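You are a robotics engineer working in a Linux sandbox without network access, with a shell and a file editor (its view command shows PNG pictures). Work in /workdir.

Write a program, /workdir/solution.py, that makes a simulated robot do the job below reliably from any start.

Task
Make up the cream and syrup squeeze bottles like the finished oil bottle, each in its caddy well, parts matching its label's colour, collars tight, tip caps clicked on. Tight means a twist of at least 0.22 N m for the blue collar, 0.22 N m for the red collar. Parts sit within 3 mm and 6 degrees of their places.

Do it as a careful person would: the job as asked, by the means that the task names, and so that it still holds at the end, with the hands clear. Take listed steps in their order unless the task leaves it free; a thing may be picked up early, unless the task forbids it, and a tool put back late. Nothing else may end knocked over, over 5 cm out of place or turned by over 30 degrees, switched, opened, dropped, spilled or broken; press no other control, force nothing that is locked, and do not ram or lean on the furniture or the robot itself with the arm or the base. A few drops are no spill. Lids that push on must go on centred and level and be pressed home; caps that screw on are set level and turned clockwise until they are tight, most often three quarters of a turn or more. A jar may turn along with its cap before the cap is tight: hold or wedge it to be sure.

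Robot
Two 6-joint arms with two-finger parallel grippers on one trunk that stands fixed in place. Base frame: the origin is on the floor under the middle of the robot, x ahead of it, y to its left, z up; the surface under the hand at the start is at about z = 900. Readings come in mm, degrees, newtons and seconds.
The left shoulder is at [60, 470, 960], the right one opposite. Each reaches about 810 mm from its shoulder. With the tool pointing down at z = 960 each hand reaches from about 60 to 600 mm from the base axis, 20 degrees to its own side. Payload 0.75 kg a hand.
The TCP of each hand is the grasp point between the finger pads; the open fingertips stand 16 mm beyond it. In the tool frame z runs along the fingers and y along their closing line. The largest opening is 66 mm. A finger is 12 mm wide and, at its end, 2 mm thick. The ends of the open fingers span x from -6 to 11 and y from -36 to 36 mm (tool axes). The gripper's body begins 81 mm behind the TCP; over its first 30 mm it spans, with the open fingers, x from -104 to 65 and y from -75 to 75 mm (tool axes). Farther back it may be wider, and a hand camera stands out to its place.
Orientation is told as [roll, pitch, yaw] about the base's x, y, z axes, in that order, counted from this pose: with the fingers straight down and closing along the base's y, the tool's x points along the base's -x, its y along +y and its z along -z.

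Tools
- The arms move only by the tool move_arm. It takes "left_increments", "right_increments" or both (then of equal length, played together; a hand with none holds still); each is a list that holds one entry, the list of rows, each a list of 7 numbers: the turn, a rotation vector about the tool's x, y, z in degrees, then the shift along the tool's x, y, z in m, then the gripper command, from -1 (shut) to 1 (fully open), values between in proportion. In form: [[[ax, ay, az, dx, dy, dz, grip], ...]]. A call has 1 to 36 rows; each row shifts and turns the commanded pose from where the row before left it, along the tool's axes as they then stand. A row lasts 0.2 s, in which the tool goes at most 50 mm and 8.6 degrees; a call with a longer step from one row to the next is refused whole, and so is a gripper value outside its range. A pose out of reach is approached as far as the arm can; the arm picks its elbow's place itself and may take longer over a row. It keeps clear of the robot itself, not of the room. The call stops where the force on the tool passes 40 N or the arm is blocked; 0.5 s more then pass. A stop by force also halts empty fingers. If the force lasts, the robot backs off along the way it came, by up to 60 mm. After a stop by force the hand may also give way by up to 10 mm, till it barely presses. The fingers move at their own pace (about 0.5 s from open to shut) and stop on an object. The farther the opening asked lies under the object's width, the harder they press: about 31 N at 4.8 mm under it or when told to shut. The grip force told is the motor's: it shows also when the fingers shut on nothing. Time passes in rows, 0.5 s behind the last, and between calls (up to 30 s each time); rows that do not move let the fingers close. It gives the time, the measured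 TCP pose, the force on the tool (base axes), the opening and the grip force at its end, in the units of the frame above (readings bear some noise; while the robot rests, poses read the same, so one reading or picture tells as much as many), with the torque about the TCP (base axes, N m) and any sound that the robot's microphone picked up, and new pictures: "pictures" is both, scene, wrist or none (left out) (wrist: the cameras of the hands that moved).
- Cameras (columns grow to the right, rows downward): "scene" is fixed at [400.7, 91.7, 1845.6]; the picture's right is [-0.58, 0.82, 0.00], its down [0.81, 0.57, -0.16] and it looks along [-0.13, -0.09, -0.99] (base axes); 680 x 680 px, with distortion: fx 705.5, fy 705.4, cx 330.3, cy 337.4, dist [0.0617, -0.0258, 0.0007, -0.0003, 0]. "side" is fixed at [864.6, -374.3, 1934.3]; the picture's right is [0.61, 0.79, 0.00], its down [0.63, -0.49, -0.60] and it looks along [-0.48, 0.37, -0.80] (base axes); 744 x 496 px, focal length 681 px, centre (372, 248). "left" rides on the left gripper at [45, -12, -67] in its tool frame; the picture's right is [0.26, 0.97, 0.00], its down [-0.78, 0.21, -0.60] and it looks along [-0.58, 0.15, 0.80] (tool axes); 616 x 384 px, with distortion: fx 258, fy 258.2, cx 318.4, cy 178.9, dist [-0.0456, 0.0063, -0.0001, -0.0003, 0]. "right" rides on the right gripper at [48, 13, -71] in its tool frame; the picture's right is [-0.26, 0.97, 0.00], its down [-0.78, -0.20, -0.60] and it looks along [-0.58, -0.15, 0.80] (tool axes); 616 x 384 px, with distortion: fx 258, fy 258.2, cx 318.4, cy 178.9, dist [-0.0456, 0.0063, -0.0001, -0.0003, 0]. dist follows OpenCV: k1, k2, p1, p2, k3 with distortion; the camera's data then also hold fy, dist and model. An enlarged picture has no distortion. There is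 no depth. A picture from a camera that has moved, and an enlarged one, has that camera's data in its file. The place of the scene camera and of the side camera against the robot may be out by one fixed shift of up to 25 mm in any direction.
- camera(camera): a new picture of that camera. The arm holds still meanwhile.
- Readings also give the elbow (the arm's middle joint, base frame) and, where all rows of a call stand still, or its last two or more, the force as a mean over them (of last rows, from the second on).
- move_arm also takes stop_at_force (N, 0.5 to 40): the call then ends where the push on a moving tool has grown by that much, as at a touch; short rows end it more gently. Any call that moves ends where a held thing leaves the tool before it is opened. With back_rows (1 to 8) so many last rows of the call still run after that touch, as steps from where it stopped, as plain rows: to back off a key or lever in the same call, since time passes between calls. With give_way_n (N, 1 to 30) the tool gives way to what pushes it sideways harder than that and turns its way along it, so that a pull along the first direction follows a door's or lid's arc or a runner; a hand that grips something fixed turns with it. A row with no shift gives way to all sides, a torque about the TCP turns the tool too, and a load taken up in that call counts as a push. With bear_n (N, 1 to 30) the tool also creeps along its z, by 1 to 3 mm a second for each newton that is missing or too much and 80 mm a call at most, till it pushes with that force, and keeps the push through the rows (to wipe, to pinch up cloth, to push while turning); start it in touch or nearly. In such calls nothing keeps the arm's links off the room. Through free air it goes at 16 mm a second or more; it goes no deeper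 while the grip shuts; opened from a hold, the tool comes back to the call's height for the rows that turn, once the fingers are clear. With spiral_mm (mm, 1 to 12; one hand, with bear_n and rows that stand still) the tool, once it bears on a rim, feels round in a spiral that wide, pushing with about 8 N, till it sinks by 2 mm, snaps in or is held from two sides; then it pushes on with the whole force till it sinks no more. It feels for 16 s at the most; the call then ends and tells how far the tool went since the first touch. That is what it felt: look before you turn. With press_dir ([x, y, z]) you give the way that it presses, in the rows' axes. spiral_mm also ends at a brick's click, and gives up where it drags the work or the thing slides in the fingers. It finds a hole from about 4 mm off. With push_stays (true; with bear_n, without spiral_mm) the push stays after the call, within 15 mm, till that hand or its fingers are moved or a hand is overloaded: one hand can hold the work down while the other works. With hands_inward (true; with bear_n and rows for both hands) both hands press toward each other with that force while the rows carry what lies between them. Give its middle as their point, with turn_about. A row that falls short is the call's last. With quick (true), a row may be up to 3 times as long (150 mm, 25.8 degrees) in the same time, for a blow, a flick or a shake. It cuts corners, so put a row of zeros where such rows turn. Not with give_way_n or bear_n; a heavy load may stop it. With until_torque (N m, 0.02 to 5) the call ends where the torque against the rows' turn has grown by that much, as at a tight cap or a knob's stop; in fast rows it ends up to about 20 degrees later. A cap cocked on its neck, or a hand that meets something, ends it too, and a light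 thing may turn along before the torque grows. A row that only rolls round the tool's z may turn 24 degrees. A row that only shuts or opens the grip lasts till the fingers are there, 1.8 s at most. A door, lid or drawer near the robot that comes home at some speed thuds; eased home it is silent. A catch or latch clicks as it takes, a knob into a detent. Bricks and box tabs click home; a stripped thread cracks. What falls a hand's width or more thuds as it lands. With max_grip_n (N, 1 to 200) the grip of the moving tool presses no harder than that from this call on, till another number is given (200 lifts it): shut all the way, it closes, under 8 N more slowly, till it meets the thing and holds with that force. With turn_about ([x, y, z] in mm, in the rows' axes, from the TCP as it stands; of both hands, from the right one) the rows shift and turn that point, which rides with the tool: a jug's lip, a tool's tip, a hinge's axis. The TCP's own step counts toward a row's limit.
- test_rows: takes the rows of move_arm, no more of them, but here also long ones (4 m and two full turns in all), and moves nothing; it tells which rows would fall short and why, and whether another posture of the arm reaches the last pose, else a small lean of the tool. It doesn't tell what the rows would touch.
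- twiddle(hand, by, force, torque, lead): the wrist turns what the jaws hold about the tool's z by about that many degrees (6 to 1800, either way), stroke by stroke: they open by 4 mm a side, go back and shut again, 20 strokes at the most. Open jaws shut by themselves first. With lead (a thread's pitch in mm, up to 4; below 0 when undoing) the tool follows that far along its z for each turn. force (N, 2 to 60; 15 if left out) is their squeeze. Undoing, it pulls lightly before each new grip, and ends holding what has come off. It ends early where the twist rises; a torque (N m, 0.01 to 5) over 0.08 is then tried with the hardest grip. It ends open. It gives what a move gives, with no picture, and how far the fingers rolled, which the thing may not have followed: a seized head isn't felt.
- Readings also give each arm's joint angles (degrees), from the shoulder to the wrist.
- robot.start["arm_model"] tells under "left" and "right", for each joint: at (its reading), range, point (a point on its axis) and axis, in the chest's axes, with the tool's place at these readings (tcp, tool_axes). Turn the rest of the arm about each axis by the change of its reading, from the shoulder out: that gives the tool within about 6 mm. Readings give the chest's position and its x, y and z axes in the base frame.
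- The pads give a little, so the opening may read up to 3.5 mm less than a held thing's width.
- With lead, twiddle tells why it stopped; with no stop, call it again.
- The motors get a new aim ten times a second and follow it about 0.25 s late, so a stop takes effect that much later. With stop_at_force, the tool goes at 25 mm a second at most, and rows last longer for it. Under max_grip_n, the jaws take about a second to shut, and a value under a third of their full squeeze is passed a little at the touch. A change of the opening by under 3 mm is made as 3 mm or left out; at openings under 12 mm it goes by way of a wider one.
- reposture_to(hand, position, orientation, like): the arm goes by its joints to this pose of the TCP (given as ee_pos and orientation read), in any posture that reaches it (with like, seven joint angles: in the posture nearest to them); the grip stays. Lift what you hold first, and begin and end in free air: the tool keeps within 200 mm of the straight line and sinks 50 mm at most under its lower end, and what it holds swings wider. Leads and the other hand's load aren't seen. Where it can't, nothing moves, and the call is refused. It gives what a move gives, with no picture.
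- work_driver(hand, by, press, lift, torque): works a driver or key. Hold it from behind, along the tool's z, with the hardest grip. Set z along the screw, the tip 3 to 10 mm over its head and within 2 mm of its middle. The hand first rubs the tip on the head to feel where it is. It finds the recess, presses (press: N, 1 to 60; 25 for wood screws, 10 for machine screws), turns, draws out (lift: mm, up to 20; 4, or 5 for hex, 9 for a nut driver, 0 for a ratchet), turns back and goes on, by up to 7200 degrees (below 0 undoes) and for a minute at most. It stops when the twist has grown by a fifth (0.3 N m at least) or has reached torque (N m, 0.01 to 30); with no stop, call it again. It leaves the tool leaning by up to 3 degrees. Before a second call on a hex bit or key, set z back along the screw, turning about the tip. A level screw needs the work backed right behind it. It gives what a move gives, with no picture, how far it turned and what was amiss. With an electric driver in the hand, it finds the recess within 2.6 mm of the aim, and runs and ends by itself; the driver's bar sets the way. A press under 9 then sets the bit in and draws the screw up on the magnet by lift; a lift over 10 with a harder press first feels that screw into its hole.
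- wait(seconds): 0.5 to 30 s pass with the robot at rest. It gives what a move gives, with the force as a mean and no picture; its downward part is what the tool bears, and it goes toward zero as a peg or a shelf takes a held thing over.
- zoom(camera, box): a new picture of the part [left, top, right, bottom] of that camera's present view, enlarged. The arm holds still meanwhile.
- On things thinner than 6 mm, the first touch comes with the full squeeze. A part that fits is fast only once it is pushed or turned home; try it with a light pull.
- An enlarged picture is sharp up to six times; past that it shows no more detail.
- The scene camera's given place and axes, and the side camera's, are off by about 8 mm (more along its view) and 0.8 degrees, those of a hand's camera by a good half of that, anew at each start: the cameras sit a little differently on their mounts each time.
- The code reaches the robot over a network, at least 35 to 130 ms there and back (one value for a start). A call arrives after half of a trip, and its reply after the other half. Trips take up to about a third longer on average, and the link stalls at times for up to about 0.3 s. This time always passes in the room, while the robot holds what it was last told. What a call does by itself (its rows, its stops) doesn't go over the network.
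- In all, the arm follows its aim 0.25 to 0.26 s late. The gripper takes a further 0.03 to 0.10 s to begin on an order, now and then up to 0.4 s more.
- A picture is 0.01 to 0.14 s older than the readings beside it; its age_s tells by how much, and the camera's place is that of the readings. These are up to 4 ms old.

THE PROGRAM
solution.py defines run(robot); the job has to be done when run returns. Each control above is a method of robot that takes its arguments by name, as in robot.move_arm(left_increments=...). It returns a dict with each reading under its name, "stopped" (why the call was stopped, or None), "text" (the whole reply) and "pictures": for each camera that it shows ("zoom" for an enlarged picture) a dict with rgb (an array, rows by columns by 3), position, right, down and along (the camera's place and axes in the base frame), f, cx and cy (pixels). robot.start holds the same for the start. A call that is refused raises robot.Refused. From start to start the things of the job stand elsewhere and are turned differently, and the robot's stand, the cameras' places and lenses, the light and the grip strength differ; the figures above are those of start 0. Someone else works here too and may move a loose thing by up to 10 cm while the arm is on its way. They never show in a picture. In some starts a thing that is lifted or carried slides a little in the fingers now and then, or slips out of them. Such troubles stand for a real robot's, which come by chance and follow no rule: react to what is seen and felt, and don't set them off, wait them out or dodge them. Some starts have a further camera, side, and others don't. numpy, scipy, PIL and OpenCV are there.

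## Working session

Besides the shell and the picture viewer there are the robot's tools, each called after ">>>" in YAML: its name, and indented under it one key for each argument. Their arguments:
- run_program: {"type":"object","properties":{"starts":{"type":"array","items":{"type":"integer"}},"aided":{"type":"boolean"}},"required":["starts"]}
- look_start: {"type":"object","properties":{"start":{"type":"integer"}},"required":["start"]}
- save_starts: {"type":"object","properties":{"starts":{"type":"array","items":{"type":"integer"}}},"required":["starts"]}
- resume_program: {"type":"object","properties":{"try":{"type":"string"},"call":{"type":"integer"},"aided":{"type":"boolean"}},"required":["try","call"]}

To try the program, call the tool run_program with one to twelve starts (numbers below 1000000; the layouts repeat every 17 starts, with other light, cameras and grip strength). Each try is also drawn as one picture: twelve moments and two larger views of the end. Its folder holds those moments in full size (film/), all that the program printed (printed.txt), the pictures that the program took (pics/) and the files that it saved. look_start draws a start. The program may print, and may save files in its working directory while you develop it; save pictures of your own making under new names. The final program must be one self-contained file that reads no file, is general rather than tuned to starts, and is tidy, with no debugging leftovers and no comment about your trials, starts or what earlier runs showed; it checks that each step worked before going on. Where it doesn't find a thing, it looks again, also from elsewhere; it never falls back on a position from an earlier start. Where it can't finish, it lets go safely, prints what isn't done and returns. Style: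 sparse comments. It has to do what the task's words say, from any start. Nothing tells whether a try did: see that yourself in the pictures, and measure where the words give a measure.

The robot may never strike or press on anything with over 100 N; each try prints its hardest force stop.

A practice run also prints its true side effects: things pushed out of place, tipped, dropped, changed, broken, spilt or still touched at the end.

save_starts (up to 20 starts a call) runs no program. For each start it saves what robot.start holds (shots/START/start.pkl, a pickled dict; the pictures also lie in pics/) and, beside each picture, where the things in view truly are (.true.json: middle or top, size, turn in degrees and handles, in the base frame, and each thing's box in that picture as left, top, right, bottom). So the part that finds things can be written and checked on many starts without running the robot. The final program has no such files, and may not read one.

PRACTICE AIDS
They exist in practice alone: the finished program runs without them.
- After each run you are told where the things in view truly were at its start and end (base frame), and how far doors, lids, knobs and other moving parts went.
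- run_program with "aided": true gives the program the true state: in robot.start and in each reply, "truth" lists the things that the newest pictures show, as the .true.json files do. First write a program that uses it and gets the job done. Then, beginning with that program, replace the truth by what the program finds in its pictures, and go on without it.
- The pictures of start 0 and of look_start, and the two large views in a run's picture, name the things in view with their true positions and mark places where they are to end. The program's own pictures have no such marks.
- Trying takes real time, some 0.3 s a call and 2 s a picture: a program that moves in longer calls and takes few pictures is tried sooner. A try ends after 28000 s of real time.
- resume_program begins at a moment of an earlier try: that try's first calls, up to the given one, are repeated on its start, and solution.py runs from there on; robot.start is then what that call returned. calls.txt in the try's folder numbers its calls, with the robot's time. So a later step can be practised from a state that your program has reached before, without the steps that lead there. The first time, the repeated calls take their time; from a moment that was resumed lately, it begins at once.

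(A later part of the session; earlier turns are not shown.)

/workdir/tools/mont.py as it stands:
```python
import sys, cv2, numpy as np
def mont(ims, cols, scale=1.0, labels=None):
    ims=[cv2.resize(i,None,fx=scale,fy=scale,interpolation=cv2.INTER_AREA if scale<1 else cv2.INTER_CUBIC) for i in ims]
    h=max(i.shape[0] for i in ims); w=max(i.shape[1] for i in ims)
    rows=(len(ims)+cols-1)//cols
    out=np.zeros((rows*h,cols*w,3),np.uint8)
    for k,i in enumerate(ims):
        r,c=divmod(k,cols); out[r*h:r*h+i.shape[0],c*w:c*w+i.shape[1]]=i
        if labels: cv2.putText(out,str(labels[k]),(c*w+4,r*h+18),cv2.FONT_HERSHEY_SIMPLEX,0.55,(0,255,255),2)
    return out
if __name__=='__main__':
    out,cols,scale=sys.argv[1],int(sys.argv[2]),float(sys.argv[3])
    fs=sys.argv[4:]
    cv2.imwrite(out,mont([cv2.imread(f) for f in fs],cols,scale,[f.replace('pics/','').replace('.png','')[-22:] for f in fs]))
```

View /workdir/view/a.png

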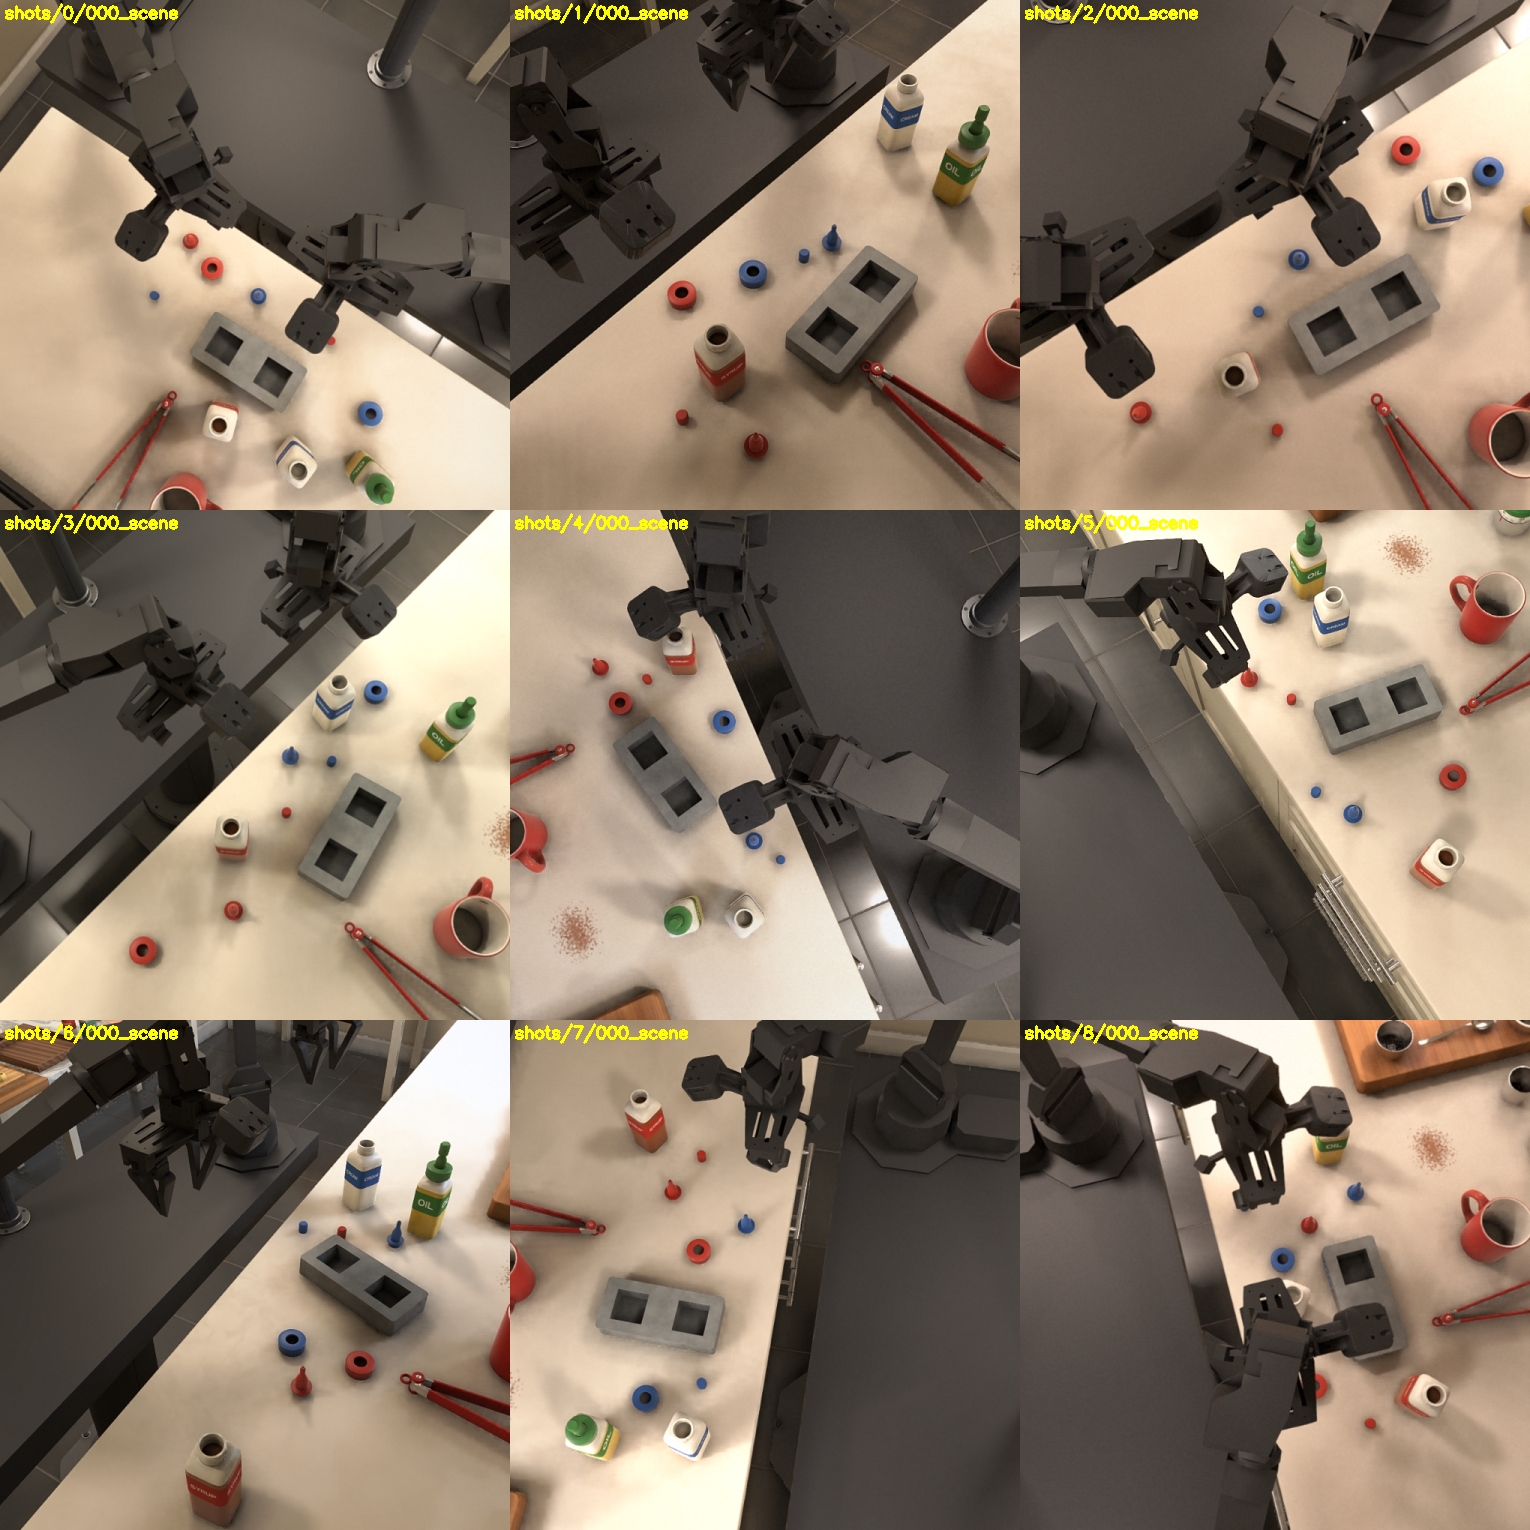

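View /workdir/view/b.png

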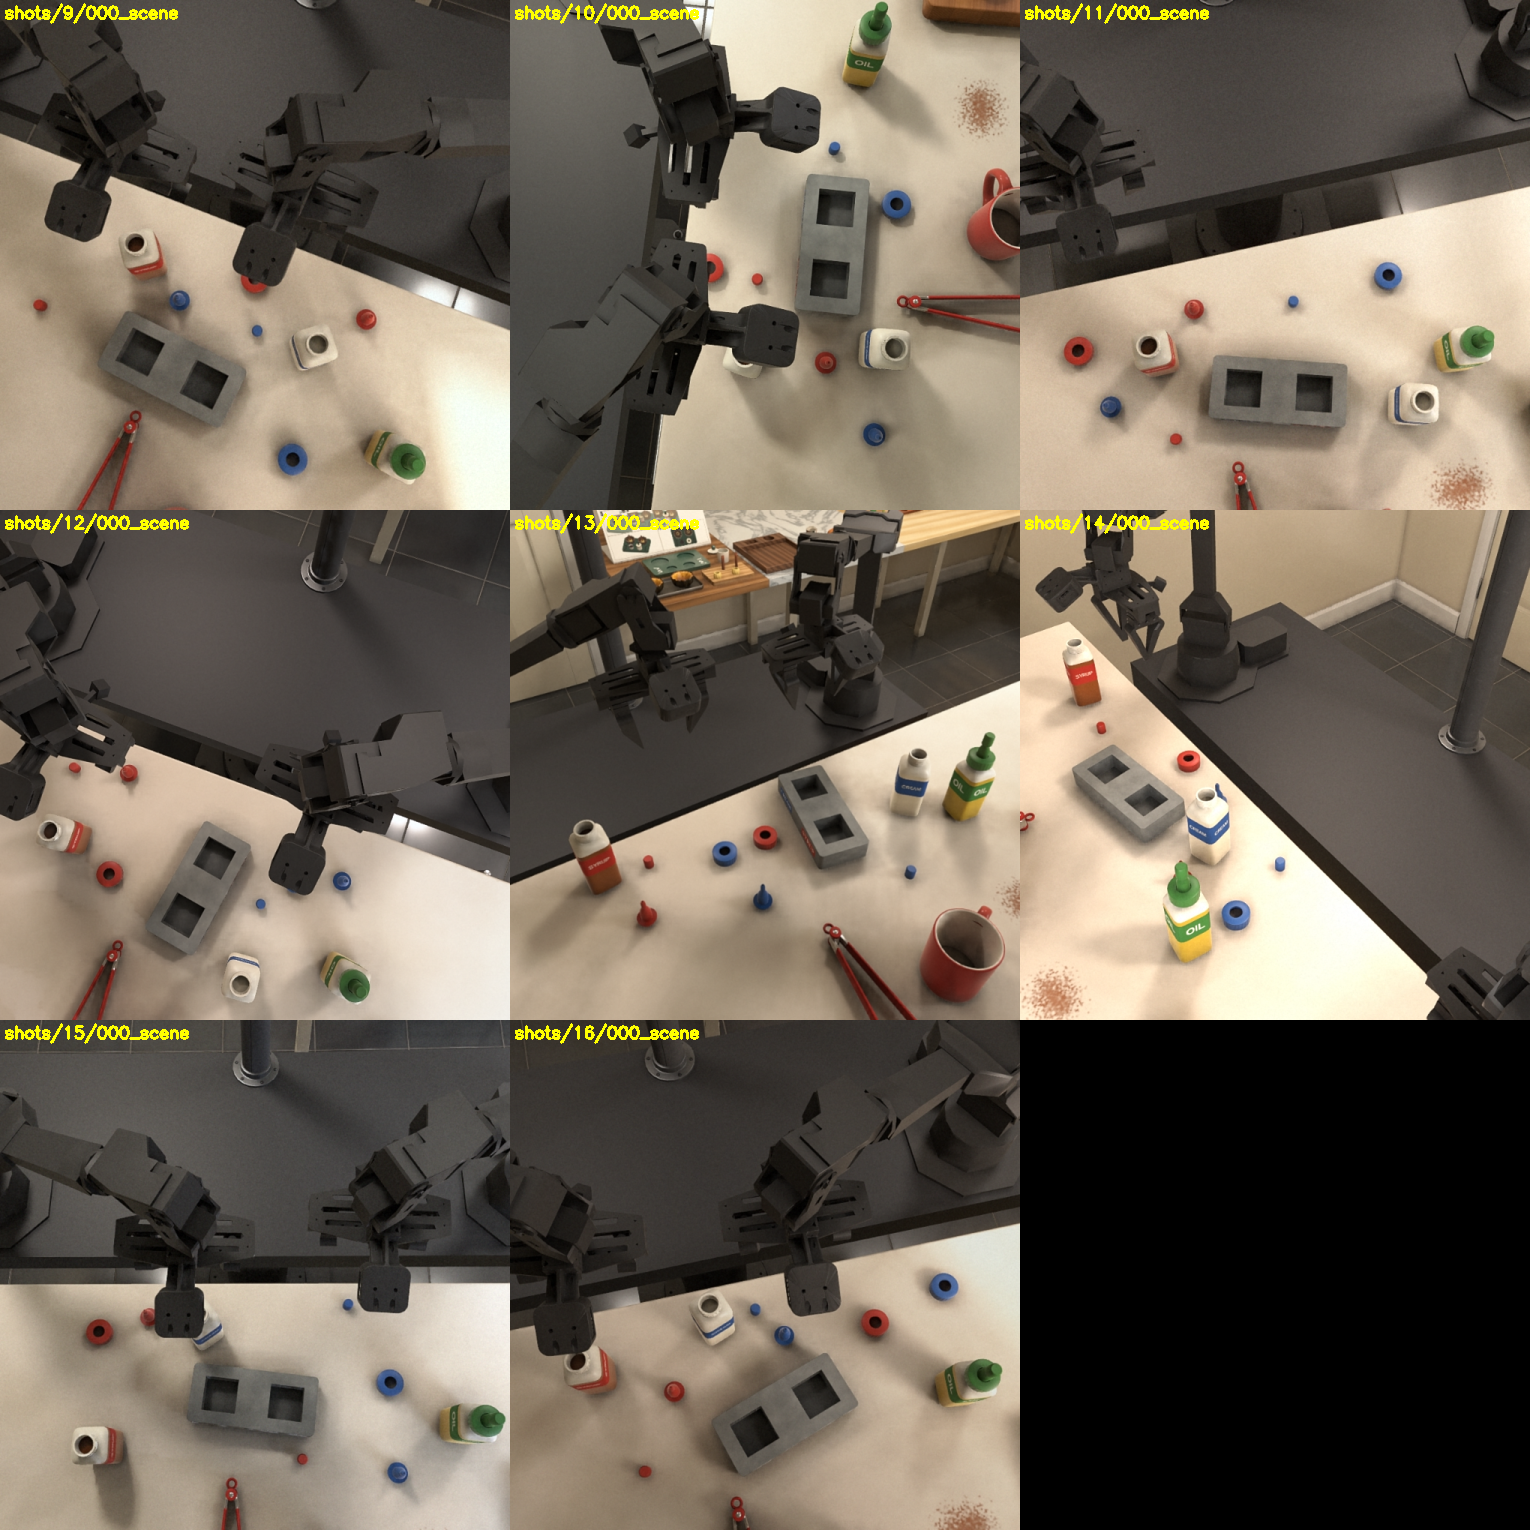

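```bash
cd /workdir; cat > solution.py <<'E'
import numpy as np, os, sys, time, pickle, cv2
from scipy.spatial.transform import Rotation as Rot
R0=np.diag([-1.,1.,-1.])
def ori2R(o): return Rot.from_euler('xyz',o,degrees=True).as_matrix()@R0
def proj(p,X):
    d=np.asarray(X,float)-p['position']; z=d@p['along']
    return p['cx']+p['f']*(d@p['right'])/z, p['cy']+p['f']*(d@p['down'])/z
def rows(p0,Ra,p1,Rb,g,step=30,ang=7):
    rv=Rot.from_matrix(Ra.T@Rb).as_rotvec(degrees=True)
    n=int(max(1,np.ceil(np.linalg.norm(p1-p0)/step),np.ceil(np.linalg.norm(rv)/ang)))
    out=[];R=Ra
    for i in range(n):
        out.append([*(rv/n),*(R.T@(p1-p0)/n/1000),g]); R=R@Rot.from_rotvec(rv/n,degrees=True).as_matrix()
    return [[float(x) for x in r] for r in out]
def run(robot):
    print(os.getcwd(), os.listdir('.'), os.path.exists('/workdir/tools'), os.cpu_count(), [m for m in dir(robot) if m[0]!='_'])
    s=robot.start
    print(s.keys()); print(s.get('truth'))
    T={t['name']:t for t in s['truth']} if isinstance(s['truth'],list) else None
    t0=time.time()
    for n,h in [('finished oil bottle',60),('cream squeeze bottle',50),('blue nozzle',20),('blue collar',20),('blue tip cap',15),('stone caddy',70)]:
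        u,v=proj(s['pictures']['side'],T[n]['centre'])
        r=robot.zoom(camera='side',box=[int(u-h),int(v-h),int(u+h),int(v+h)])
        print(n,time.time()-t0,r['text'],{k:(v.shape if k=='rgb' else v) for k,v in r['pictures']['zoom'].items()}, r.keys())
    p=np.array(s['left_ee_pos']);R=ori2R(s['left_orientation'])
    r=robot.move_arm(left_increments=[[[0,0,0,0,0,0,1]]]); print(r['text'])
    for k in range(3):
        r=robot.move_arm(left_increments=[[[0,0,0,-0.01,0,0,1]]]); print(r['time_s'],r['left_ee_pos'],r['left_orientation'],r['left_ft_force'])
    for k in range(6):
        r=robot.move_arm(left_increments=[[[0,0,0,0.001,0,0,1]]]); print(r['time_s'],r['left_ee_pos'],r['left_orientation'],r['left_ft_force'])
    for k in range(6):
        r=robot.move_arm(left_increments=[[[0,0,0,0,0,-0.001,1]]]); print(r['time_s'],r['left_ee_pos'],r['left_orientation'],r['left_ft_force'])
    for k in range(3):
        r=robot.move_arm(left_increments=[[[0,0,0,0,0,0,1]]]); print(r['time_s'],r['left_ee_pos'],r['left_orientation'],r['left_ft_force'])
    r=robot.wait(seconds=1); print(r['text'])
    r=robot.camera(camera='left'); print(r['text'])
    for g in (0.5,0,-0.5,-1):
        r=robot.move_arm(left_increments=[[[0,0,0,0,0,0,g]]],pictures='wrist'); print(r['time_s'],r['left_grip_width'],r['left_gripper_force'])
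    print(robot.test_rows(left_increments=[[[0,0,0,-0.3,-0.3,0,1]]])['text'])
    print(time.time()-t0)
E
```

```text
(no output)
```

>>> run_program:
  starts: [0]
  aided: true

```text
start 0: the program ran to its end; ended at 20 s after 32 calls; force stops 0; side effects: none; picture: runs/002_start0/film.png
truly, at the start (base frame, mm): stone caddy middle [427.0, 89.0, 918.0], turned -88.0 degrees; cream squeeze bottle middle [511.0, 235.0, 962.0], turned -95.0 degrees; blue nozzle middle [326.0, 41.0, 925.0], turned -17.0 degrees; syrup squeeze bottle middle [525.0, 105.0, 962.0], turned 109.0 degrees; red nozzle middle [312.0, -114.0, 925.0], turned 118.0 degrees; blue collar middle [383.0, 305.0, 908.0], turned -10.0 degrees; blue tip cap middle [427.0, -110.0, 909.0], turned 159.0 degrees; red collar middle [330.0, -53.0, 908.0], turned -76.0 degrees; red tip cap middle [319.0, 187.0, 909.0], turned -82.0 degrees; finished oil bottle middle [465.0, 342.0, 985.0], turned -96.0 degrees; top baking cabinet drawer middle [477.0, -170.0, 779.0], slid to 0.0 (shut 0.0, open 475.0); mug middle [660.0, 140.0, 947.0], turned 110.0 degrees
truly, at the end (base frame, mm): stone caddy middle [427.0, 89.0, 918.0], turned -88.0 degrees; cream squeeze bottle middle [511.0, 235.0, 962.0], turned -95.0 degrees; blue nozzle middle [326.0, 41.0, 925.0], turned -17.0 degrees; syrup squeeze bottle middle [525.0, 105.0, 962.0], turned 109.0 degrees; red nozzle middle [312.0, -114.0, 925.0], turned 118.0 degrees; blue collar middle [383.0, 305.0, 908.0], turned -10.0 degrees; blue tip cap middle [427.0, -110.0, 909.0], turned 159.0 degrees; red collar middle [330.0, -53.0, 908.0], turned -76.0 degrees; red tip cap middle [319.0, 187.0, 909.0], turned -82.0 degrees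; finished oil bottle middle [465.0, 342.0, 985.0], turned -96.0 degrees; top baking cabinet drawer middle [477.0, -170.0, 779.0], slid to 0.0 (shut 0.0, open 475.0); mug middle [660.0, 140.0, 947.0], turned 110.0 degrees
truly, parts that move: top baking cabinet drawer slides from 0 (shut) to 475 (open) mm: 0 at the start, 0 to 0 on the way, 0 at the end
.7, -3.62]
right_wrist_torque: [0.22, -0.05, -0.04]
right_grip_width: 66.0
right_gripper_force: 0.0
right_joint angles: [60.3, 19.0, 0.0, 51.8, 0.0, 110.1, 60.2]
right_elbow: [136.0, -335.8, 1223.8]
left joints allow a turn about the tool's z of: [230.0, -110.0]
chest position: [0.1, -0.0, 960.0]
chest axes: [[1.0, 0.0, 0.0], [0.0, 1.0, 0.0], [0.0, 0.0, 1.0]]
2.0 [266.1, 132.6, 1128.5] [0.2, 0.1, -0.1] [-7.0, 8.2, -7.7]
2.8 [276.5, 133.1, 1127.8] [0.2, 0.1, 0.0] [-5.2, 9.0, -8.7]
3.6 [286.3, 132.6, 1127.8] [0.2, 0.1, -0.1] [-5.8, 8.6, -8.4]
4.3 [286.5, 132.6, 1127.9] [0.1, 0.1, -0.1] [-6.2, 9.9, -7.1]
5.1 [286.5, 132.6, 1128.0] [0.2, 0.1, -0.1] [-5.2, 8.6, -7.5]
5.8 [286.2, 132.3, 1128.0] [0.2, 0.1, -0.1] [-1.2, 3.0, -2.5]
6.6 [285.0, 131.5, 1128.1] [0.2, 0.1, -0.2] [0.1, -0.4, 2.9]
7.3 [284.6, 131.7, 1126.6] [0.4, 0.2, -0.2] [3.7, -2.8, 5.2]
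8.1 [284.2, 131.5, 1126.5] [0.4, 0.2, -0.2] [1.9, -2.3, 3.6]
8.8 [283.7, 131.3, 1126.4] [0.4, 0.2, -0.2] [0.1, -0.4, -0.2]
9.6 [283.6, 131.2, 1126.4] [0.4, 0.2, -0.2] [-0.2, 1.2, -0.5]
10.3 [283.4, 131.5, 1126.4] [0.5, 0.3, -0.2] [-2.3, 4.6, -4.4]
11.1 [282.9, 131.6, 1128.3] [0.5, 0.3, -0.2] [-3.9, 7.6, -6.9]
11.8 [282.3, 131.9, 1129.3] [0.5, 0.3, -0.2] [-4.4, 7.7, -7.7]
12.6 [282.5, 132.1, 1132.5] [0.3, 0.1, -0.2] [-6.1, 9.2, -8.0]
13.4 [282.5, 132.0, 1132.6] [0.3, 0.1, -0.2] [-5.4, 8.3, -7.5]
14.1 [282.6, 132.0, 1132.7] [0.3, 0.1, -0.2] [-6.0, 6.9, -7.0]
14.9 [282.6, 131.9, 1132.8] [0.3, 0.1, -0.2] [-4.0, 8.3, -7.0]
time_s: 16.4
left_ee_pos: [282.6, 131.8, 1133.0]
left_orientation: [0.3, 0.1, -0.2]
left_ft_force: [-5.9, 6.7, -5.3]
left_mean force: [-4.58, 7.0, -5.86]
left_wrist_torque: [-0.14, -0.06, -0.03]
left_grip_width: 66.0
left_gripper_force: 0.1
left_joint angles: [56.7, 11.9, 0.0, 60.4, 0.0, 108.1, 56.4]
left_elbow: [126.0, 370.0, 1241.0]
right_ee_pos: [274.9, -93.2, 1124.2]
right_orientation: [-0.7, 0.4, 0.0]
right_ft_force: [-0.3, 0.3, -0.9]
right_mean force: [-0.33, -0.91, -1.04]
right_wrist_torque: [0.07, -0.07, 0.0]
right_grip_width: 66.0
right_gripper_force: 0.1
right_joint angles: [60.3, 19.0, 0.0, 51.6, 0.0, 110.2, 60.2]
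right_elbow: [136.0, -335.8, 1223.8]
chest position: [0.1, -0.0, 960.0]
chest axes: [[1.0, 0.0, 0.0], [0.0, 1.0, 0.0], [0.0, 0.0, 1.0]]
taken
17.4 50.0 0.0
18.2 33.0 0.0
19.2 17.0 0.1
20.2 0.0 24.2
left hand would fall short: row 1 (row 1: joint 5 at its end (1 is at the shoulder); short by 351.0 mm and 0.0 degrees; no clear posture reaches the last pose from here)
17.72732377052307
```

```bash
cd /workdir; ls -R runs | head -80; head -c 7000 runs/002_start0/printed.txt; cat runs/002_start0/calls.txt | head -20
```

```text
runs:
002_start0

runs/002_start0:
calls.txt
film
film.png
pics
printed.txt
solution.py

runs/002_start0/film:
00_0s.png
01_0s.png
02_5s.png
03_5s.png
04_5s.png
05_10s.png
06_10s.png
07_16s.png
08_16s.png
09_16s.png
10_20s.png
11_20s.png

runs/002_start0/pics:
000_left.json
000_left.png
000_right.json
000_right.png
000_scene.json
000_scene.png
000_side.json
000_side.png
001_zoom.json
001_zoom.png
002_zoom.json
002_zoom.png
003_zoom.json
003_zoom.png
004_zoom.json
004_zoom.png
005_zoom.json
005_zoom.png
006_zoom.json
006_zoom.png
030_left.json
030_left.png
031_left.json
031_left.png
032_left.json
032_left.png
033_left.json
033_left.png
034_left.json
034_left.png
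/workdir/runs/002_start0 ['.link', 'solution.py', 'printed.txt', 'pics'] True 2 ['Refused', 'start']
dict_keys(['stopped', 'text', 'time_s', 'left_ee_pos', 'left_orientation', 'left_ft_force', 'left_wrist_torque', 'left_grip_width', 'left_gripper_force', 'left_joint angles', 'left_elbow', 'right_ee_pos', 'right_orientation', 'right_ft_force', 'right_wrist_torque', 'right_grip_width', 'right_gripper_force', 'right_joint angles', 'right_elbow', 'chest position', 'chest axes', 'truth', 'pictures', 'arm_model'])
[{'name': 'stone caddy', 'centre': [427.0, 89.0, 918.0], 'size': [184.0, 84.0, 36.0], 'yaw': -88.0, 'tilt': 0, 'foot_top_z': [900.0, 936.0]}, {'name': 'cream squeeze bottle', 'centre': [511.0, 235.0, 962.0], 'size': [47.0, 47.0, 124.0], 'yaw': -95.0, 'tilt': 0, 'foot_top_z': [900.0, 1024.0]}, {'name': 'blue nozzle', 'centre': [326.0, 41.0, 925.0], 'size': [28.0, 28.0, 50.0], 'yaw': -17.0, 'tilt': 0, 'foot_top_z': [900.0, 950.0]}, {'name': 'syrup squeeze bottle', 'centre': [525.0, 105.0, 962.0], 'size': [47.0, 47.0, 124.0], 'yaw': 109.0, 'tilt': 0, 'foot_top_z': [900.0, 1024.0]}, {'name': 'red nozzle', 'centre': [312.0, -114.0, 925.0], 'size': [28.0, 28.0, 50.0], 'yaw': 118.0, 'tilt': 0, 'foot_top_z': [900.0, 950.0]}, {'name': 'blue collar', 'centre': [383.0, 305.0, 908.0], 'size': [39.0, 39.0, 16.0], 'yaw': -10.0, 'tilt': 0, 'foot_top_z': [900.0, 916.0]}, {'name': 'blue tip cap', 'centre': [427.0, -110.0, 909.0], 'size': [15.0, 15.0, 18.0], 'yaw': 159.0, 'tilt': 0, 'foot_top_z': [900.0, 918.0]}, {'name': 'red collar', 'centre': [330.0, -53.0, 908.0], 'size': [39.0, 39.0, 16.0], 'yaw': -76.0, 'tilt': 0, 'foot_top_z': [900.0, 916.0]}, {'name': 'red tip cap', 'centre': [319.0, 187.0, 909.0], 'size': [15.0, 15.0, 18.0], 'yaw': -82.0, 'tilt': 0, 'foot_top_z': [900.0, 918.0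]}, {'name': 'finished oil bottle', 'centre': [465.0, 342.0, 985.0], 'size': [47.0, 47.0, 170.0], 'yaw': -96.0, 'tilt': 0, 'foot_top_z': [900.0, 1070.0]}, {'name': 'top baking cabinet drawer', 'centre': [477.0, -170.0, 779.0], 'handles': [[232.0, -170.0, 797.0]], 'moves': 'slides', 'axis': [-1.0, 0.0, 0.0], 'now': 0.0, 'shut_open': [0.0, 475.0]}, {'name': 'mug', 'centre': [660.0, 140.0, 947.0], 'size': [116.0, 78.0, 95.0], 'yaw': 110.0, 'tilt': 0, 'foot_top_z': [900.0, 995.0], 'handles': [[642.0, 190.0, 955.0]]}]
finished oil bottle 0.9316186904907227 4.13 times; it has an f, cx and cy of its own {'position': array([ 864.6, -374.3, 1934.3]), 'right': array([0.6147, 0.7887, 0.    ]), 'down': array([ 0.6291, -0.4903, -0.6031]), 'along': array([-0.4757,  0.3708, -0.7976]), 'f': 2816.3, 'cx': -367.9, 'cy': 318.3, 'age_s': 0.031, 'rgb': (496, 744, 3)} dict_keys(['stopped', 'text', '4.13 times; it has an f, cx and cy of its own', 'truth', 'pictures'])
cream squeeze bottle 1.6339073181152344 4.96 times; it has an f, cx and cy of its own {'position': array([ 864.6, -374.3, 1934.3]), 'right': array([0.6147, 0.7887, 0.    ]), 'down': array([ 0.6291, -0.4903, -0.6031]), 'along': array([-0.4757,  0.3708, -0.7976]), 'f': 3379.6, 'cx': -386.9, 'cy': 64.5, 'age_s': 0.025, 'rgb': (496, 744, 3)} dict_keys(['stopped', 'text', '4.96 times; it has an f, cx and cy of its own', 'truth', 'pictures'])
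blue nozzle 2.201366424560547 12.40 times; it has an f, cx and cy of its own {'position': array([ 864.6, -374.3, 1934.3]), 'right': array([0.6147, 0.7887, 0.    ]), 'down': array([ 0.6291, -0.4903, -0.6031]), 'along': array([-0.4757,  0.3708, -0.7976]), 'f': 8449.0, 'cx': 396.8, 'cy': -210.8, 'age_s': 0.028, 'rgb': (496, 744, 3)} dict_keys(['stopped', 'text', '12.40 times; it has an f, cx and cy of its own', 'truth', 'pictures'])
blue collar 2.7702841758728027 12.40 times; it has an f, cx and cy of its own {'position': array([ 864.6, -374.3, 1934.3]), 'right': array([0.6147, 0.7887, 0.    ]), 'down': array([ 0.6291, -0.4903, -0.6031]), 'along': array([-0.4757,  0.3708, -0.7976]), 'f': 8449.0, 'cx': -1178.0, 'cy': 359.6, 'age_s': 0.031, 'rgb': (496, 744, 3)} dict_keys(['stopped', 'text', '12.40 times; it has an f, cx and cy of its own', 'truth', 'pictures'])
blue tip cap 3.339923620223999 16.00 times; it has an f, cx and cy of its own {'position': array([ 864.6, -374.3, 1934.3]), 'right': array([0.6147, 0.7887, 0.    ]), 'down': array([ 0.6291, -0.4903, -0.6031]), 'along': array([-0.4757,  0.3708, -0.7976]), 'f': 10902.0, 'cx': 964.0, 'cy': -1816.0, 'age_s': 0.044, 'rgb': (496, 744, 3)} dict_keys(['stopped', 'text', '16.00 times; it has an f, cx and cy of its own', 'truth', 'pictures'])
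stone caddy 3.9704551696777344 3.54 times; it has an f, cx and cy of its own {'position': array([ 864.6, -374.3, 1934.3]), 'right': array([0.6147, 0.7887, 0.    ]), 'down': array([ 0.6291, -0.4903, -0.6031]), 'along': array([-0.4757,  0.3708, -0.7976]), 'f': 2414.0, 'cx': 177.1, 'cy': 24.8, 'age_s': 0.047, 'rgb': (496, 744, 3)} dict_keys(['stopped', 'text', '3.54 times; it has an f, cx and cy of its own', 'truth', 'pictures'])
time_s: 1.3
left_ee_pos: [258.7, 131.3, 1125.0]
left_orientation: [0.5, 0.2, -0.1]
left_ft_force: [0.7, -1.2, 0.0]
left_mean force: [0.47, -0.29, 0.08]
left_wrist_torque: [-0.12, -0.01, -0.03]
left_grip_width: 66.0
left_gripper_force: 0.2
left_joint angles: [59.6, 8.8, 0.0, 66.2, 0.0, 105.5, 59.5]
left_elbow: [113.1, 380.0, 1247.0]
right_ee_pos: [274.8, -92.9, 1123.7]
right_orientation: [-0.7, 0.4, 0.0]
right_ft_force: [-2.1, -3.5, -4.5]
right_mean force: [-1.81, -3.7, -3.62]
right_wrist_torque: [0.22, -0.05, -0.04]
right_grip_width: 66.0
right_gripper_force: 0.0
right_joint angles: [60.3, 19.0, 0.0, 51.8, 0.0, 110.1, 60.2]
right_elbow: [136.0, -335.8, 1223.8]
left joints allow a turn about the tool's z of: [230.0, -110.0]
chest position: [0.1, -0.0, 960.0]
chest axes: [[1.0, 0.0, 0.0], [0.0, 1.0, 0.0], [0.0, 0.0, 1.0]]
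2.0 [266.1, 132.6, 1128.5] [0.2, 0.1, -0.1] [-7.0, 8.2, -7.7]
2.8 [276.5, 133.1, 1127.8] [0.2, 0.1, 0.0] [-5.2, 9.0, -8.7]
3.6 [286.3, 132.6, 1127.8] [0.2, 0.1, -0.1] [-5.8, 8.6, -8.4]
4.3 [286.5, 132.6, 1127.9] [0.1, 0.1, -0.1] [-6.2, 9.9, -7.1]
5.1 [286.5, 132.6, 1128.0] [0.2, 0.1, -0.1] [-5.2, 8.6, -7.5]
5.8 [286.2, 132.3, 1128.0] [0.2, 0.1, -0.1] [-1.2, 3.0, -2.5]
6.6 [285.0, 131.5, 1128.1] [0.2, 0.1, -0.2] [0.1, -0.4, 2.9]
7.3 [284.6, 131.7, 1126.6] [0.4, 0.2, -0.2] [3.7, -2.8, 5.2]
8.1 [284.2, 131.5, 1126.5] [0.4, 0.2, -0.2] [1.9, -2.3, 3.6]
8.8 [283.7, 131.3, 1126.4] [0.4, 0.2, -0.2] [0.1, -0.4, -0.2]
9.6 [283.6, 131.2, 1126.4] [0.4, 0.2, -0.2] [-0.2, 1.2, -0.5]
10.3 [283.4, 131.5, 1126.4] [0.5, 0.3, -0.2] [-2.3, 4.6, -4.4]
11.1 [282.9, 131.6, 1128.3] [0.5, 0.3, -0.2] [-3.9, 7.6, -6.9]
11.8 [282.3, 131.9, 1129.3] [0.5, 0.3, -0.2] [-4.4, 7.7, -7.7]
12.6 [282.5, 132.1, 1132.5] [0.3, 0.1, -0.2] [-6.1, 9.2, -8.0]
13.4 [282.5, 132.0, 1132.6] [0.3, 0.1, -0.2] [-5.4, 8.3, -7.5]
14.1 [282.6, 132.0, 1132.7] [0.3, 0.1, -0.2] [-6.0, 6.9, -7.0]
14.9 [282.6, 131.9, 1132.8] [0.3, 0.1, -0.2] [-4.0, 8.3, -7.0]
time_s: 16.4
left_ee_pos: [282.6, 131.8, 1133.0]
left_orientation: [0.3, 0.1, -0.2]
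left_ft_force: [-5.9, 6.1 0.1 s zoom
2 0.2 s zoom
3 0.3 s zoom
4 0.3 s zoom
5 0.4 s zoom
6 0.5 s zoom
7 1.3 s move_arm
8 2.0 s move_arm
9 2.8 s move_arm
10 3.6 s move_arm
11 4.3 s move_arm
12 5.1 s move_arm
13 5.8 s move_arm
14 6.6 s move_arm
15 7.3 s move_arm
16 8.1 s move_arm
17 8.8 s move_arm
18 9.6 s move_arm
19 10.3 s move_arm
20 11.1 s move_arm
```

```bash
cd /workdir; python3 tools/mont.py view/a.png 3 0.65 runs/002_start0/pics/00[1-6]_zoom.png;  python3 tools/mont.py view/b.png 2 0.9 runs/002_start0/pics/03[0234]_left.png
```

```text
(no output)
```

View /workdir/view/a.png

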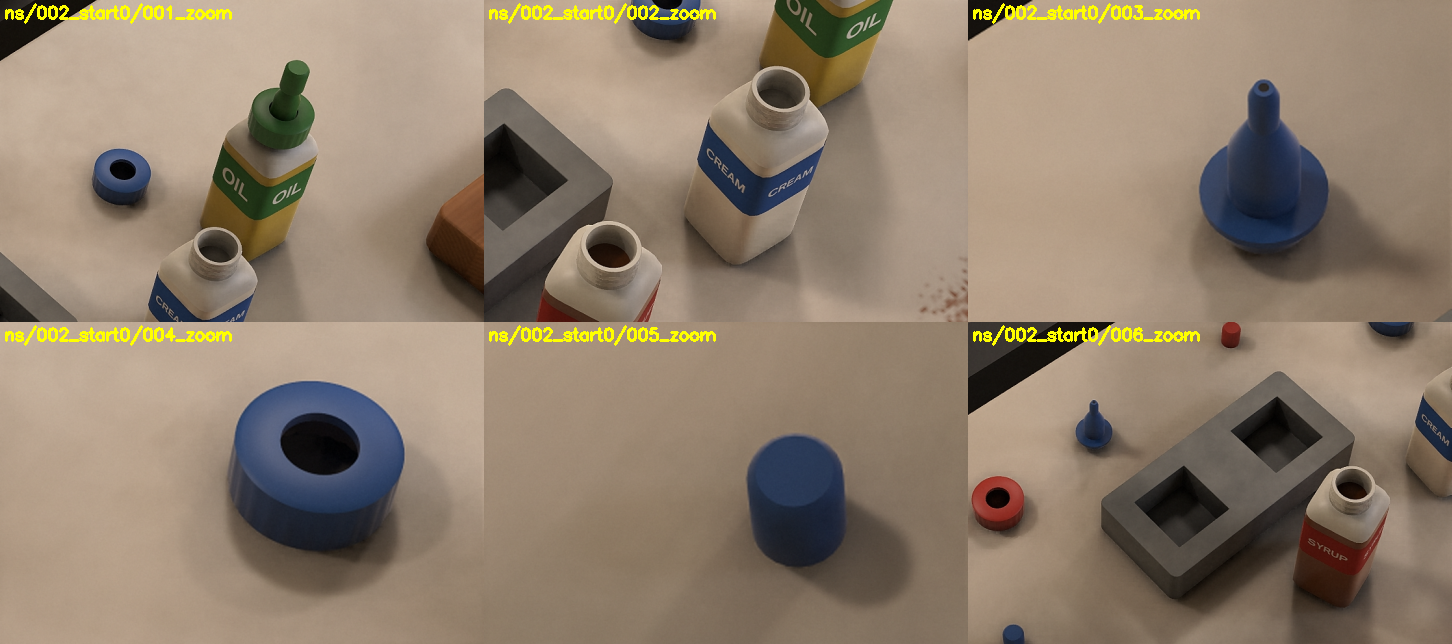

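View /workdir/view/b.png

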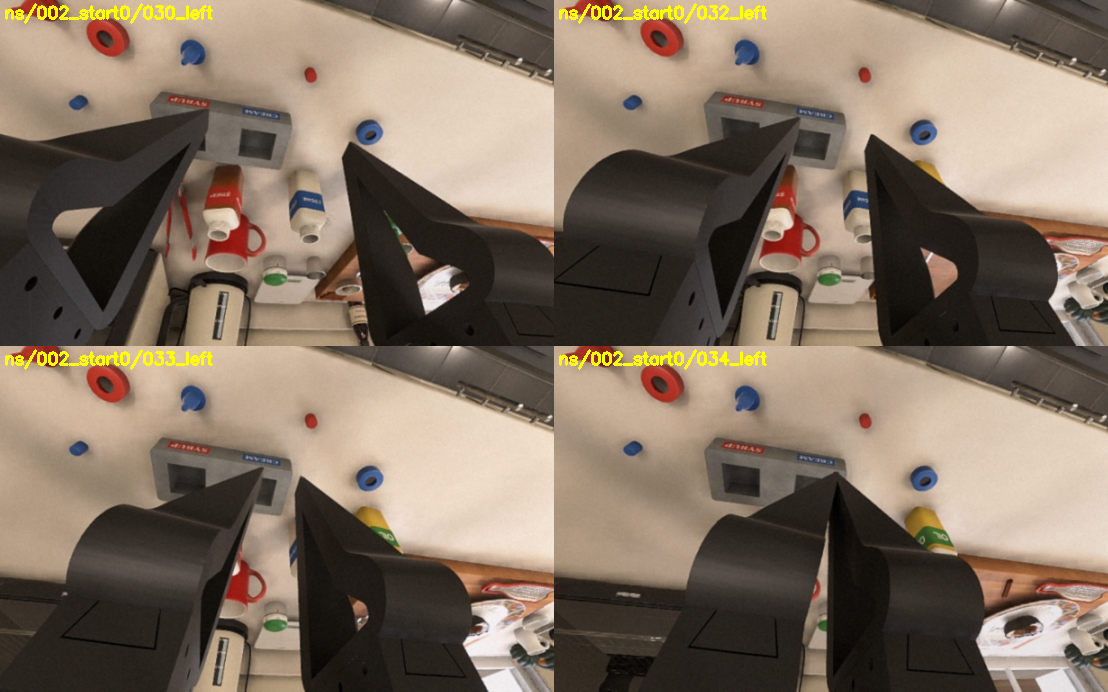

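```bash
cd /workdir; cat > tools/boxpnp.py <<'E'
import json,pickle,numpy as np,cv2
from scipy.spatial.transform import Rotation as Rot
from scipy.optimize import least_squares
np.set_printoptions(precision=1,suppress=True,linewidth=160)
R0=np.diag([-1.,1.,-1.])
def ori2R(o): return Rot.from_euler('xyz',o,degrees=True).as_matrix()@R0
a=np.linspace(0,2*np.pi,40)
def rev(prof): return np.concatenate([np.c_[r*np.cos(a),r*np.sin(a),0*a+z] for r,z in prof])
M={'collar':rev([(19.5,0),(19.5,16)]),'cap':rev([(7.5,0),(7.5,18)]),'nozzle':rev([(10,0),(14,8),(14,10),(3,50)])}
def pr(p,R,c,X):
    d=(X-c)@R; x=d[:,:2]/d[:,2:]; r2=(x**2).sum(1)[:,None]; k=p.get('dist',[0]*5)
    x=x*(1+k[0]*r2+k[1]*r2**2); return x*p['f']+[p['cx'],p['cy']]
for s in range(17):
    d=pickle.load(open(f'shots/{s}/start.pkl','rb'))
    for c in ('left','right'):
        p=d['pictures'][c]; R=np.c_[p['right'],p['down'],p['along']]
        obs=[]
        for t in json.load(open(f'shots/{s}/pics/000_{c}.true.json'))['things']:
            k=t['name'].split()[-1]
            if 'box' not in t: continue
            b=t['box']
            if min(b)<-50 or b[2]>680 or b[3]>420: continue
            if k in M: obs.append((M[k]+[*t['centre'][:2],900],b))
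            elif k=='caddy':
                P=np.array([[x,y,z] for x in(-90,90) for y in(-40,40) for z in(0,36)]); obs.append((P@Rot.from_euler('z',t['yaw'],degrees=True).as_matrix().T+[*t['centre'][:2],900],b))
        if len(obs)<5: continue
        def res(x):
            Rr=Rot.from_rotvec(x[:3],degrees=True).as_matrix()@R
            o=[]
            for X,b in obs:
                u=pr(p,Rr,p['position']+x[3:],X); o+=list(np.r_[u.min(0),u.max(0)]-b)
            return o
        r=least_squares(res,np.zeros(6),loss='soft_l1')
        dR=Rot.from_rotvec(r.x[:3],degrees=True).as_matrix()
        tcp=np.array(d[c+'_ee_pos']); dt=p['position']+r.x[3:]+dR@(tcp-p['position'])-tcp
        Rt=ori2R(d[c+'_orientation'])
        print(s,c,len(obs),'rot',r.x[:3],'cam',r.x[3:],'tcp',dt,'rms %.2f'%np.std(r.fun),' mount',Rt.T@(p['position']-tcp),(Rt.T@R)[:,2]*100,p['f'],p['cx'],p['cy'],p['rgb'].shape)
E
python3 tools/boxpnp.py
```

```text
0 left 7 rot [ 3.1 -3.2 -0.4] cam [-11.3  -4.    5.9] tcp [-7.5 -0.7  9.3] rms 1.33  mount [ 44.8 -11.8 -67.1] [-57.6  15.4  80.3] 258.0 318.4 178.9 (384, 616, 3)
0 right 6 rot [ 0.7  2.2 -1.6] cam [ 9.  -7.3  2.5] tcp [ 5.8 -7.7  0.5] rms 1.11  mount [ 47.1  12.4 -70.2] [-57.7 -15.1  80.2] 258.0 318.4 178.9 (384, 616, 3)
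1 left 6 rot [-1.3 -1.8  3.1] cam [ -1.2 -10.4  -0.2] tcp [ 0.3 -9.4  1. ] rms 8.82  mount [ 47.8 -12.8 -71.5] [-57.6  15.3  80.3] 258.0 318.4 178.9 (384, 616, 3)
1 right 7 rot [ 0.2 -5.9 -1.7] cam [-13.6   8.4  -4.2] tcp [-7.   7.1  1. ] rms 8.27  mount [ 48.   12.1 -70.4] [-57.6 -15.3  80.3] 258.0 318.4 178.9 (384, 616, 3)
2 left 6 rot [2.6 0.8 0.3] cam [6.1 5.8 1.2] tcp [5.  9.3 1.2] rms 4.46  mount [ 48.2 -13.  -71.6] [-57.7  15.5  80.2] 258.0 318.4 178.9 (384, 616, 3)
3 left 5 rot [ 1.6  1.8 -1.1] cam [ 6.5 10.4 10.2] tcp [ 4.6 11.5  9.2] rms 21.94  mount [ 47.9 -12.9 -71.5] [-57.7  15.2  80.2] 258.0 318.4 178.9 (384, 616, 3)
3 right 6 rot [ 0.7 -3.3  4.7] cam [-3.1  6.5  0.4] tcp [ 1.8 11.5  3.1] rms 6.84  mount [ 48.5  13.2 -70.3] [-57.7 -15.3  80.3] 258.0 318.4 178.9 (384, 616, 3)
4 left 5 rot [-5.2 -1.2  1.7] cam [-8.5 -6.6  0.5] tcp [ -7.3 -11.6   0.5] rms 15.07  mount [ 47.9 -12.3 -71.1] [-57.6  15.4  80.3] 258.0 318.4 178.9 (384, 616, 3)
4 right 7 rot [-1.5  0.   1.6] cam [  2.3 -11.2  -0.6] tcp [  2.5 -11.7  -0.4] rms 14.59  mount [ 47.5  13.2 -70.4] [-57.8 -15.1  80.2] 258.0 318.4 178.9 (384, 616, 3)
5 left 6 rot [-1.8  0.1  1.6] cam [ 8.6 -4.7 -7.3] tcp [ 8.  -5.6 -7.8] rms 7.55  mount [ 48.1 -12.8 -71.2] [-57.7  15.5  80.2] 258.0 318.4 178.9 (384, 616, 3)
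6 left 5 rot [-2.2 -0.  -5.1] cam [-2.7 10.7  0.1] tcp [-1.8  3.6 -0.3] rms 3.84  mount [ 48.3 -12.5 -71.4] [-57.7  15.4  80.2] 258.0 318.4 178.9 (384, 616, 3)
6 right 6 rot [ 0.  -1.5 -2.3] cam [-0.  -0.1  1. ] tcp [ 1.2 -1.9  2.2] rms 21.72  mount [ 47.2  13.3 -70.1] [-57.8 -15.3  80.2] 258.0 318.4 178.9 (384, 616, 3)
7 right 7 rot [ 2.5 -0.4 -2. ] cam [-9.7  3.8 -4.2] tcp [-9.7  5.1 -4.4] rms 8.19  mount [ 48.3  12.2 -70.2] [-57.6 -15.3  80.3] 258.0 318.4 178.9 (384, 616, 3)
8 left 7 rot [-1.7  2.8  0.3] cam [ 0.1 10.4  1.5] tcp [-3.6  8.5 -1.1] rms 1.27  mount [ 48.1 -12.9 -71.8] [-57.7  15.3  80.2] 258.0 318.4 178.9 (384, 616, 3)
8 right 6 rot [ 1.8 -0.8 -1.1] cam [-1.8 10.6  8. ] tcp [-1.  11.9  8.2] rms 10.00  mount [ 48.9  13.5 -70. ] [-57.8 -15.3  80.1] 258.0 318.4 178.9 (384, 616, 3)
9 left 5 rot [-1.6 -3.5 -2.1] cam [-1.9 12.   1.9] tcp [2.8 8.2 4.6] rms 3.83  mount [ 47.7 -12.5 -71.3] [-57.7  15.2  80.2] 258.0 318.4 178.9 (384, 616, 3)
9 right 5 rot [-2.9  0.3  3.3] cam [13.7 -2.3  7.6] tcp [14.1 -3.2  8.1] rms 20.38  mount [ 47.3  12.3 -70.6] [-57.6 -15.4  80.2] 258.0 318.4 178.9 (384, 616, 3)
10 left 5 rot [0.2 1.6 0.5] cam [ 6.6 -9.8  3.2] tcp [ 4.5 -9.2  2. ] rms 7.06  mount [ 47.9 -12.8 -71.4] [-57.7  15.3  80.2] 258.0 318.4 178.9 (384, 616, 3)
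10 right 6 rot [-4.3 -0.4 -3.1] cam [ 0.9 -1.4 -0. ] tcp [ 0.5 -9.1  1.5] rms 0.98  mount [ 47.9  11.8 -70.3] [-57.7 -15.1  80.3] 258.0 318.4 178.9 (384, 616, 3)
11 right 6 rot [-1.6 -3.5  3.8] cam [-5.  -1.3 -5.2] tcp [ 0.   0.2 -1.8] rms 2.43  mount [ 48.6  12.  -70.3] [-57.9 -15.2  80.1] 258.0 318.4 178.9 (384, 616, 3)
12 left 6 rot [-2.9  3.1 -3.5] cam [ 3.6 10.1  0.4] tcp [ 0.3  3.6 -2.6] rms 5.64  mount [ 48.2 -12.9 -71.1] [-57.7  15.3  80.3] 258.0 318.4 178.9 (384, 616, 3)
12 right 6 rot [ 1.4 -2.7 -3.1] cam [ -5.4  -2.8 -10.6] tcp [-2.9 -3.7 -8.6] rms 13.53  mount [ 47.6  11.9 -70.5] [-57.6 -15.2  80.3] 258.0 318.4 178.9 (384, 616, 3)
13 left 6 rot [-0.2 -3.5 -3.2] cam [-11.1  22.  -12.7] tcp [-6.1 19.  -9.7] rms 8.59  mount [ 47.8 -12.7 -71.8] [-57.7  15.3  80.2] 258.0 318.4 178.9 (384, 616, 3)
13 right 6 rot [ 2.  -2.6 -1.7] cam [-7.7  1.8 -3.2] tcp [-4.8  2.8 -1.4] rms 8.40  mount [ 48.8  12.  -70.3] [-57.8 -15.2  80.2] 258.0 318.4 178.9 (384, 616, 3)
14 right 5 rot [ 2.7  0.8 -0. ] cam [-7.1 -4.3  3.9] tcp [-8.  -0.9  2.7] rms 1.01  mount [ 48.5  13.6 -70.3] [-57.6 -15.2  80.3] 258.0 318.4 178.9 (384, 616, 3)
15 left 6 rot [-1.   4.7 -3.3] cam [17.4  9.3  7.3] tcp [12.   5.4  3.4] rms 5.27  mount [ 48.  -12.5 -71.2] [-57.7  15.2  80.3] 258.0 318.4 178.9 (384, 616, 3)
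15 right 7 rot [-1.2  1.3 -0.6] cam [ 9.9 -9.1 -4.2] tcp [  8.2 -11.   -5. ] rms 8.59  mount [ 47.6  11.9 -70.4] [-57.8 -15.3  80.2] 258.0 318.4 178.9 (384, 616, 3)
16 left 5 rot [-2.6  3.9 -4.1] cam [10.3 14.7 14.1] tcp [ 6.1  8.2 10.5] rms 1.52  mount [ 48.2 -12.7 -71.2] [-57.8  15.2  80.2] 258.0 318.4 178.9 (384, 616, 3)
16 right 5 rot [-0.8  2.9 -6.1] cam [ 0.3 -2.5  4.4] tcp [-5.2 -8.3  2.3] rms 27.44  mount [ 48.1  13.  -70.6] [-57.8 -15.3  80.2] 258.0 318.4 178.9 (384, 616, 3)
```

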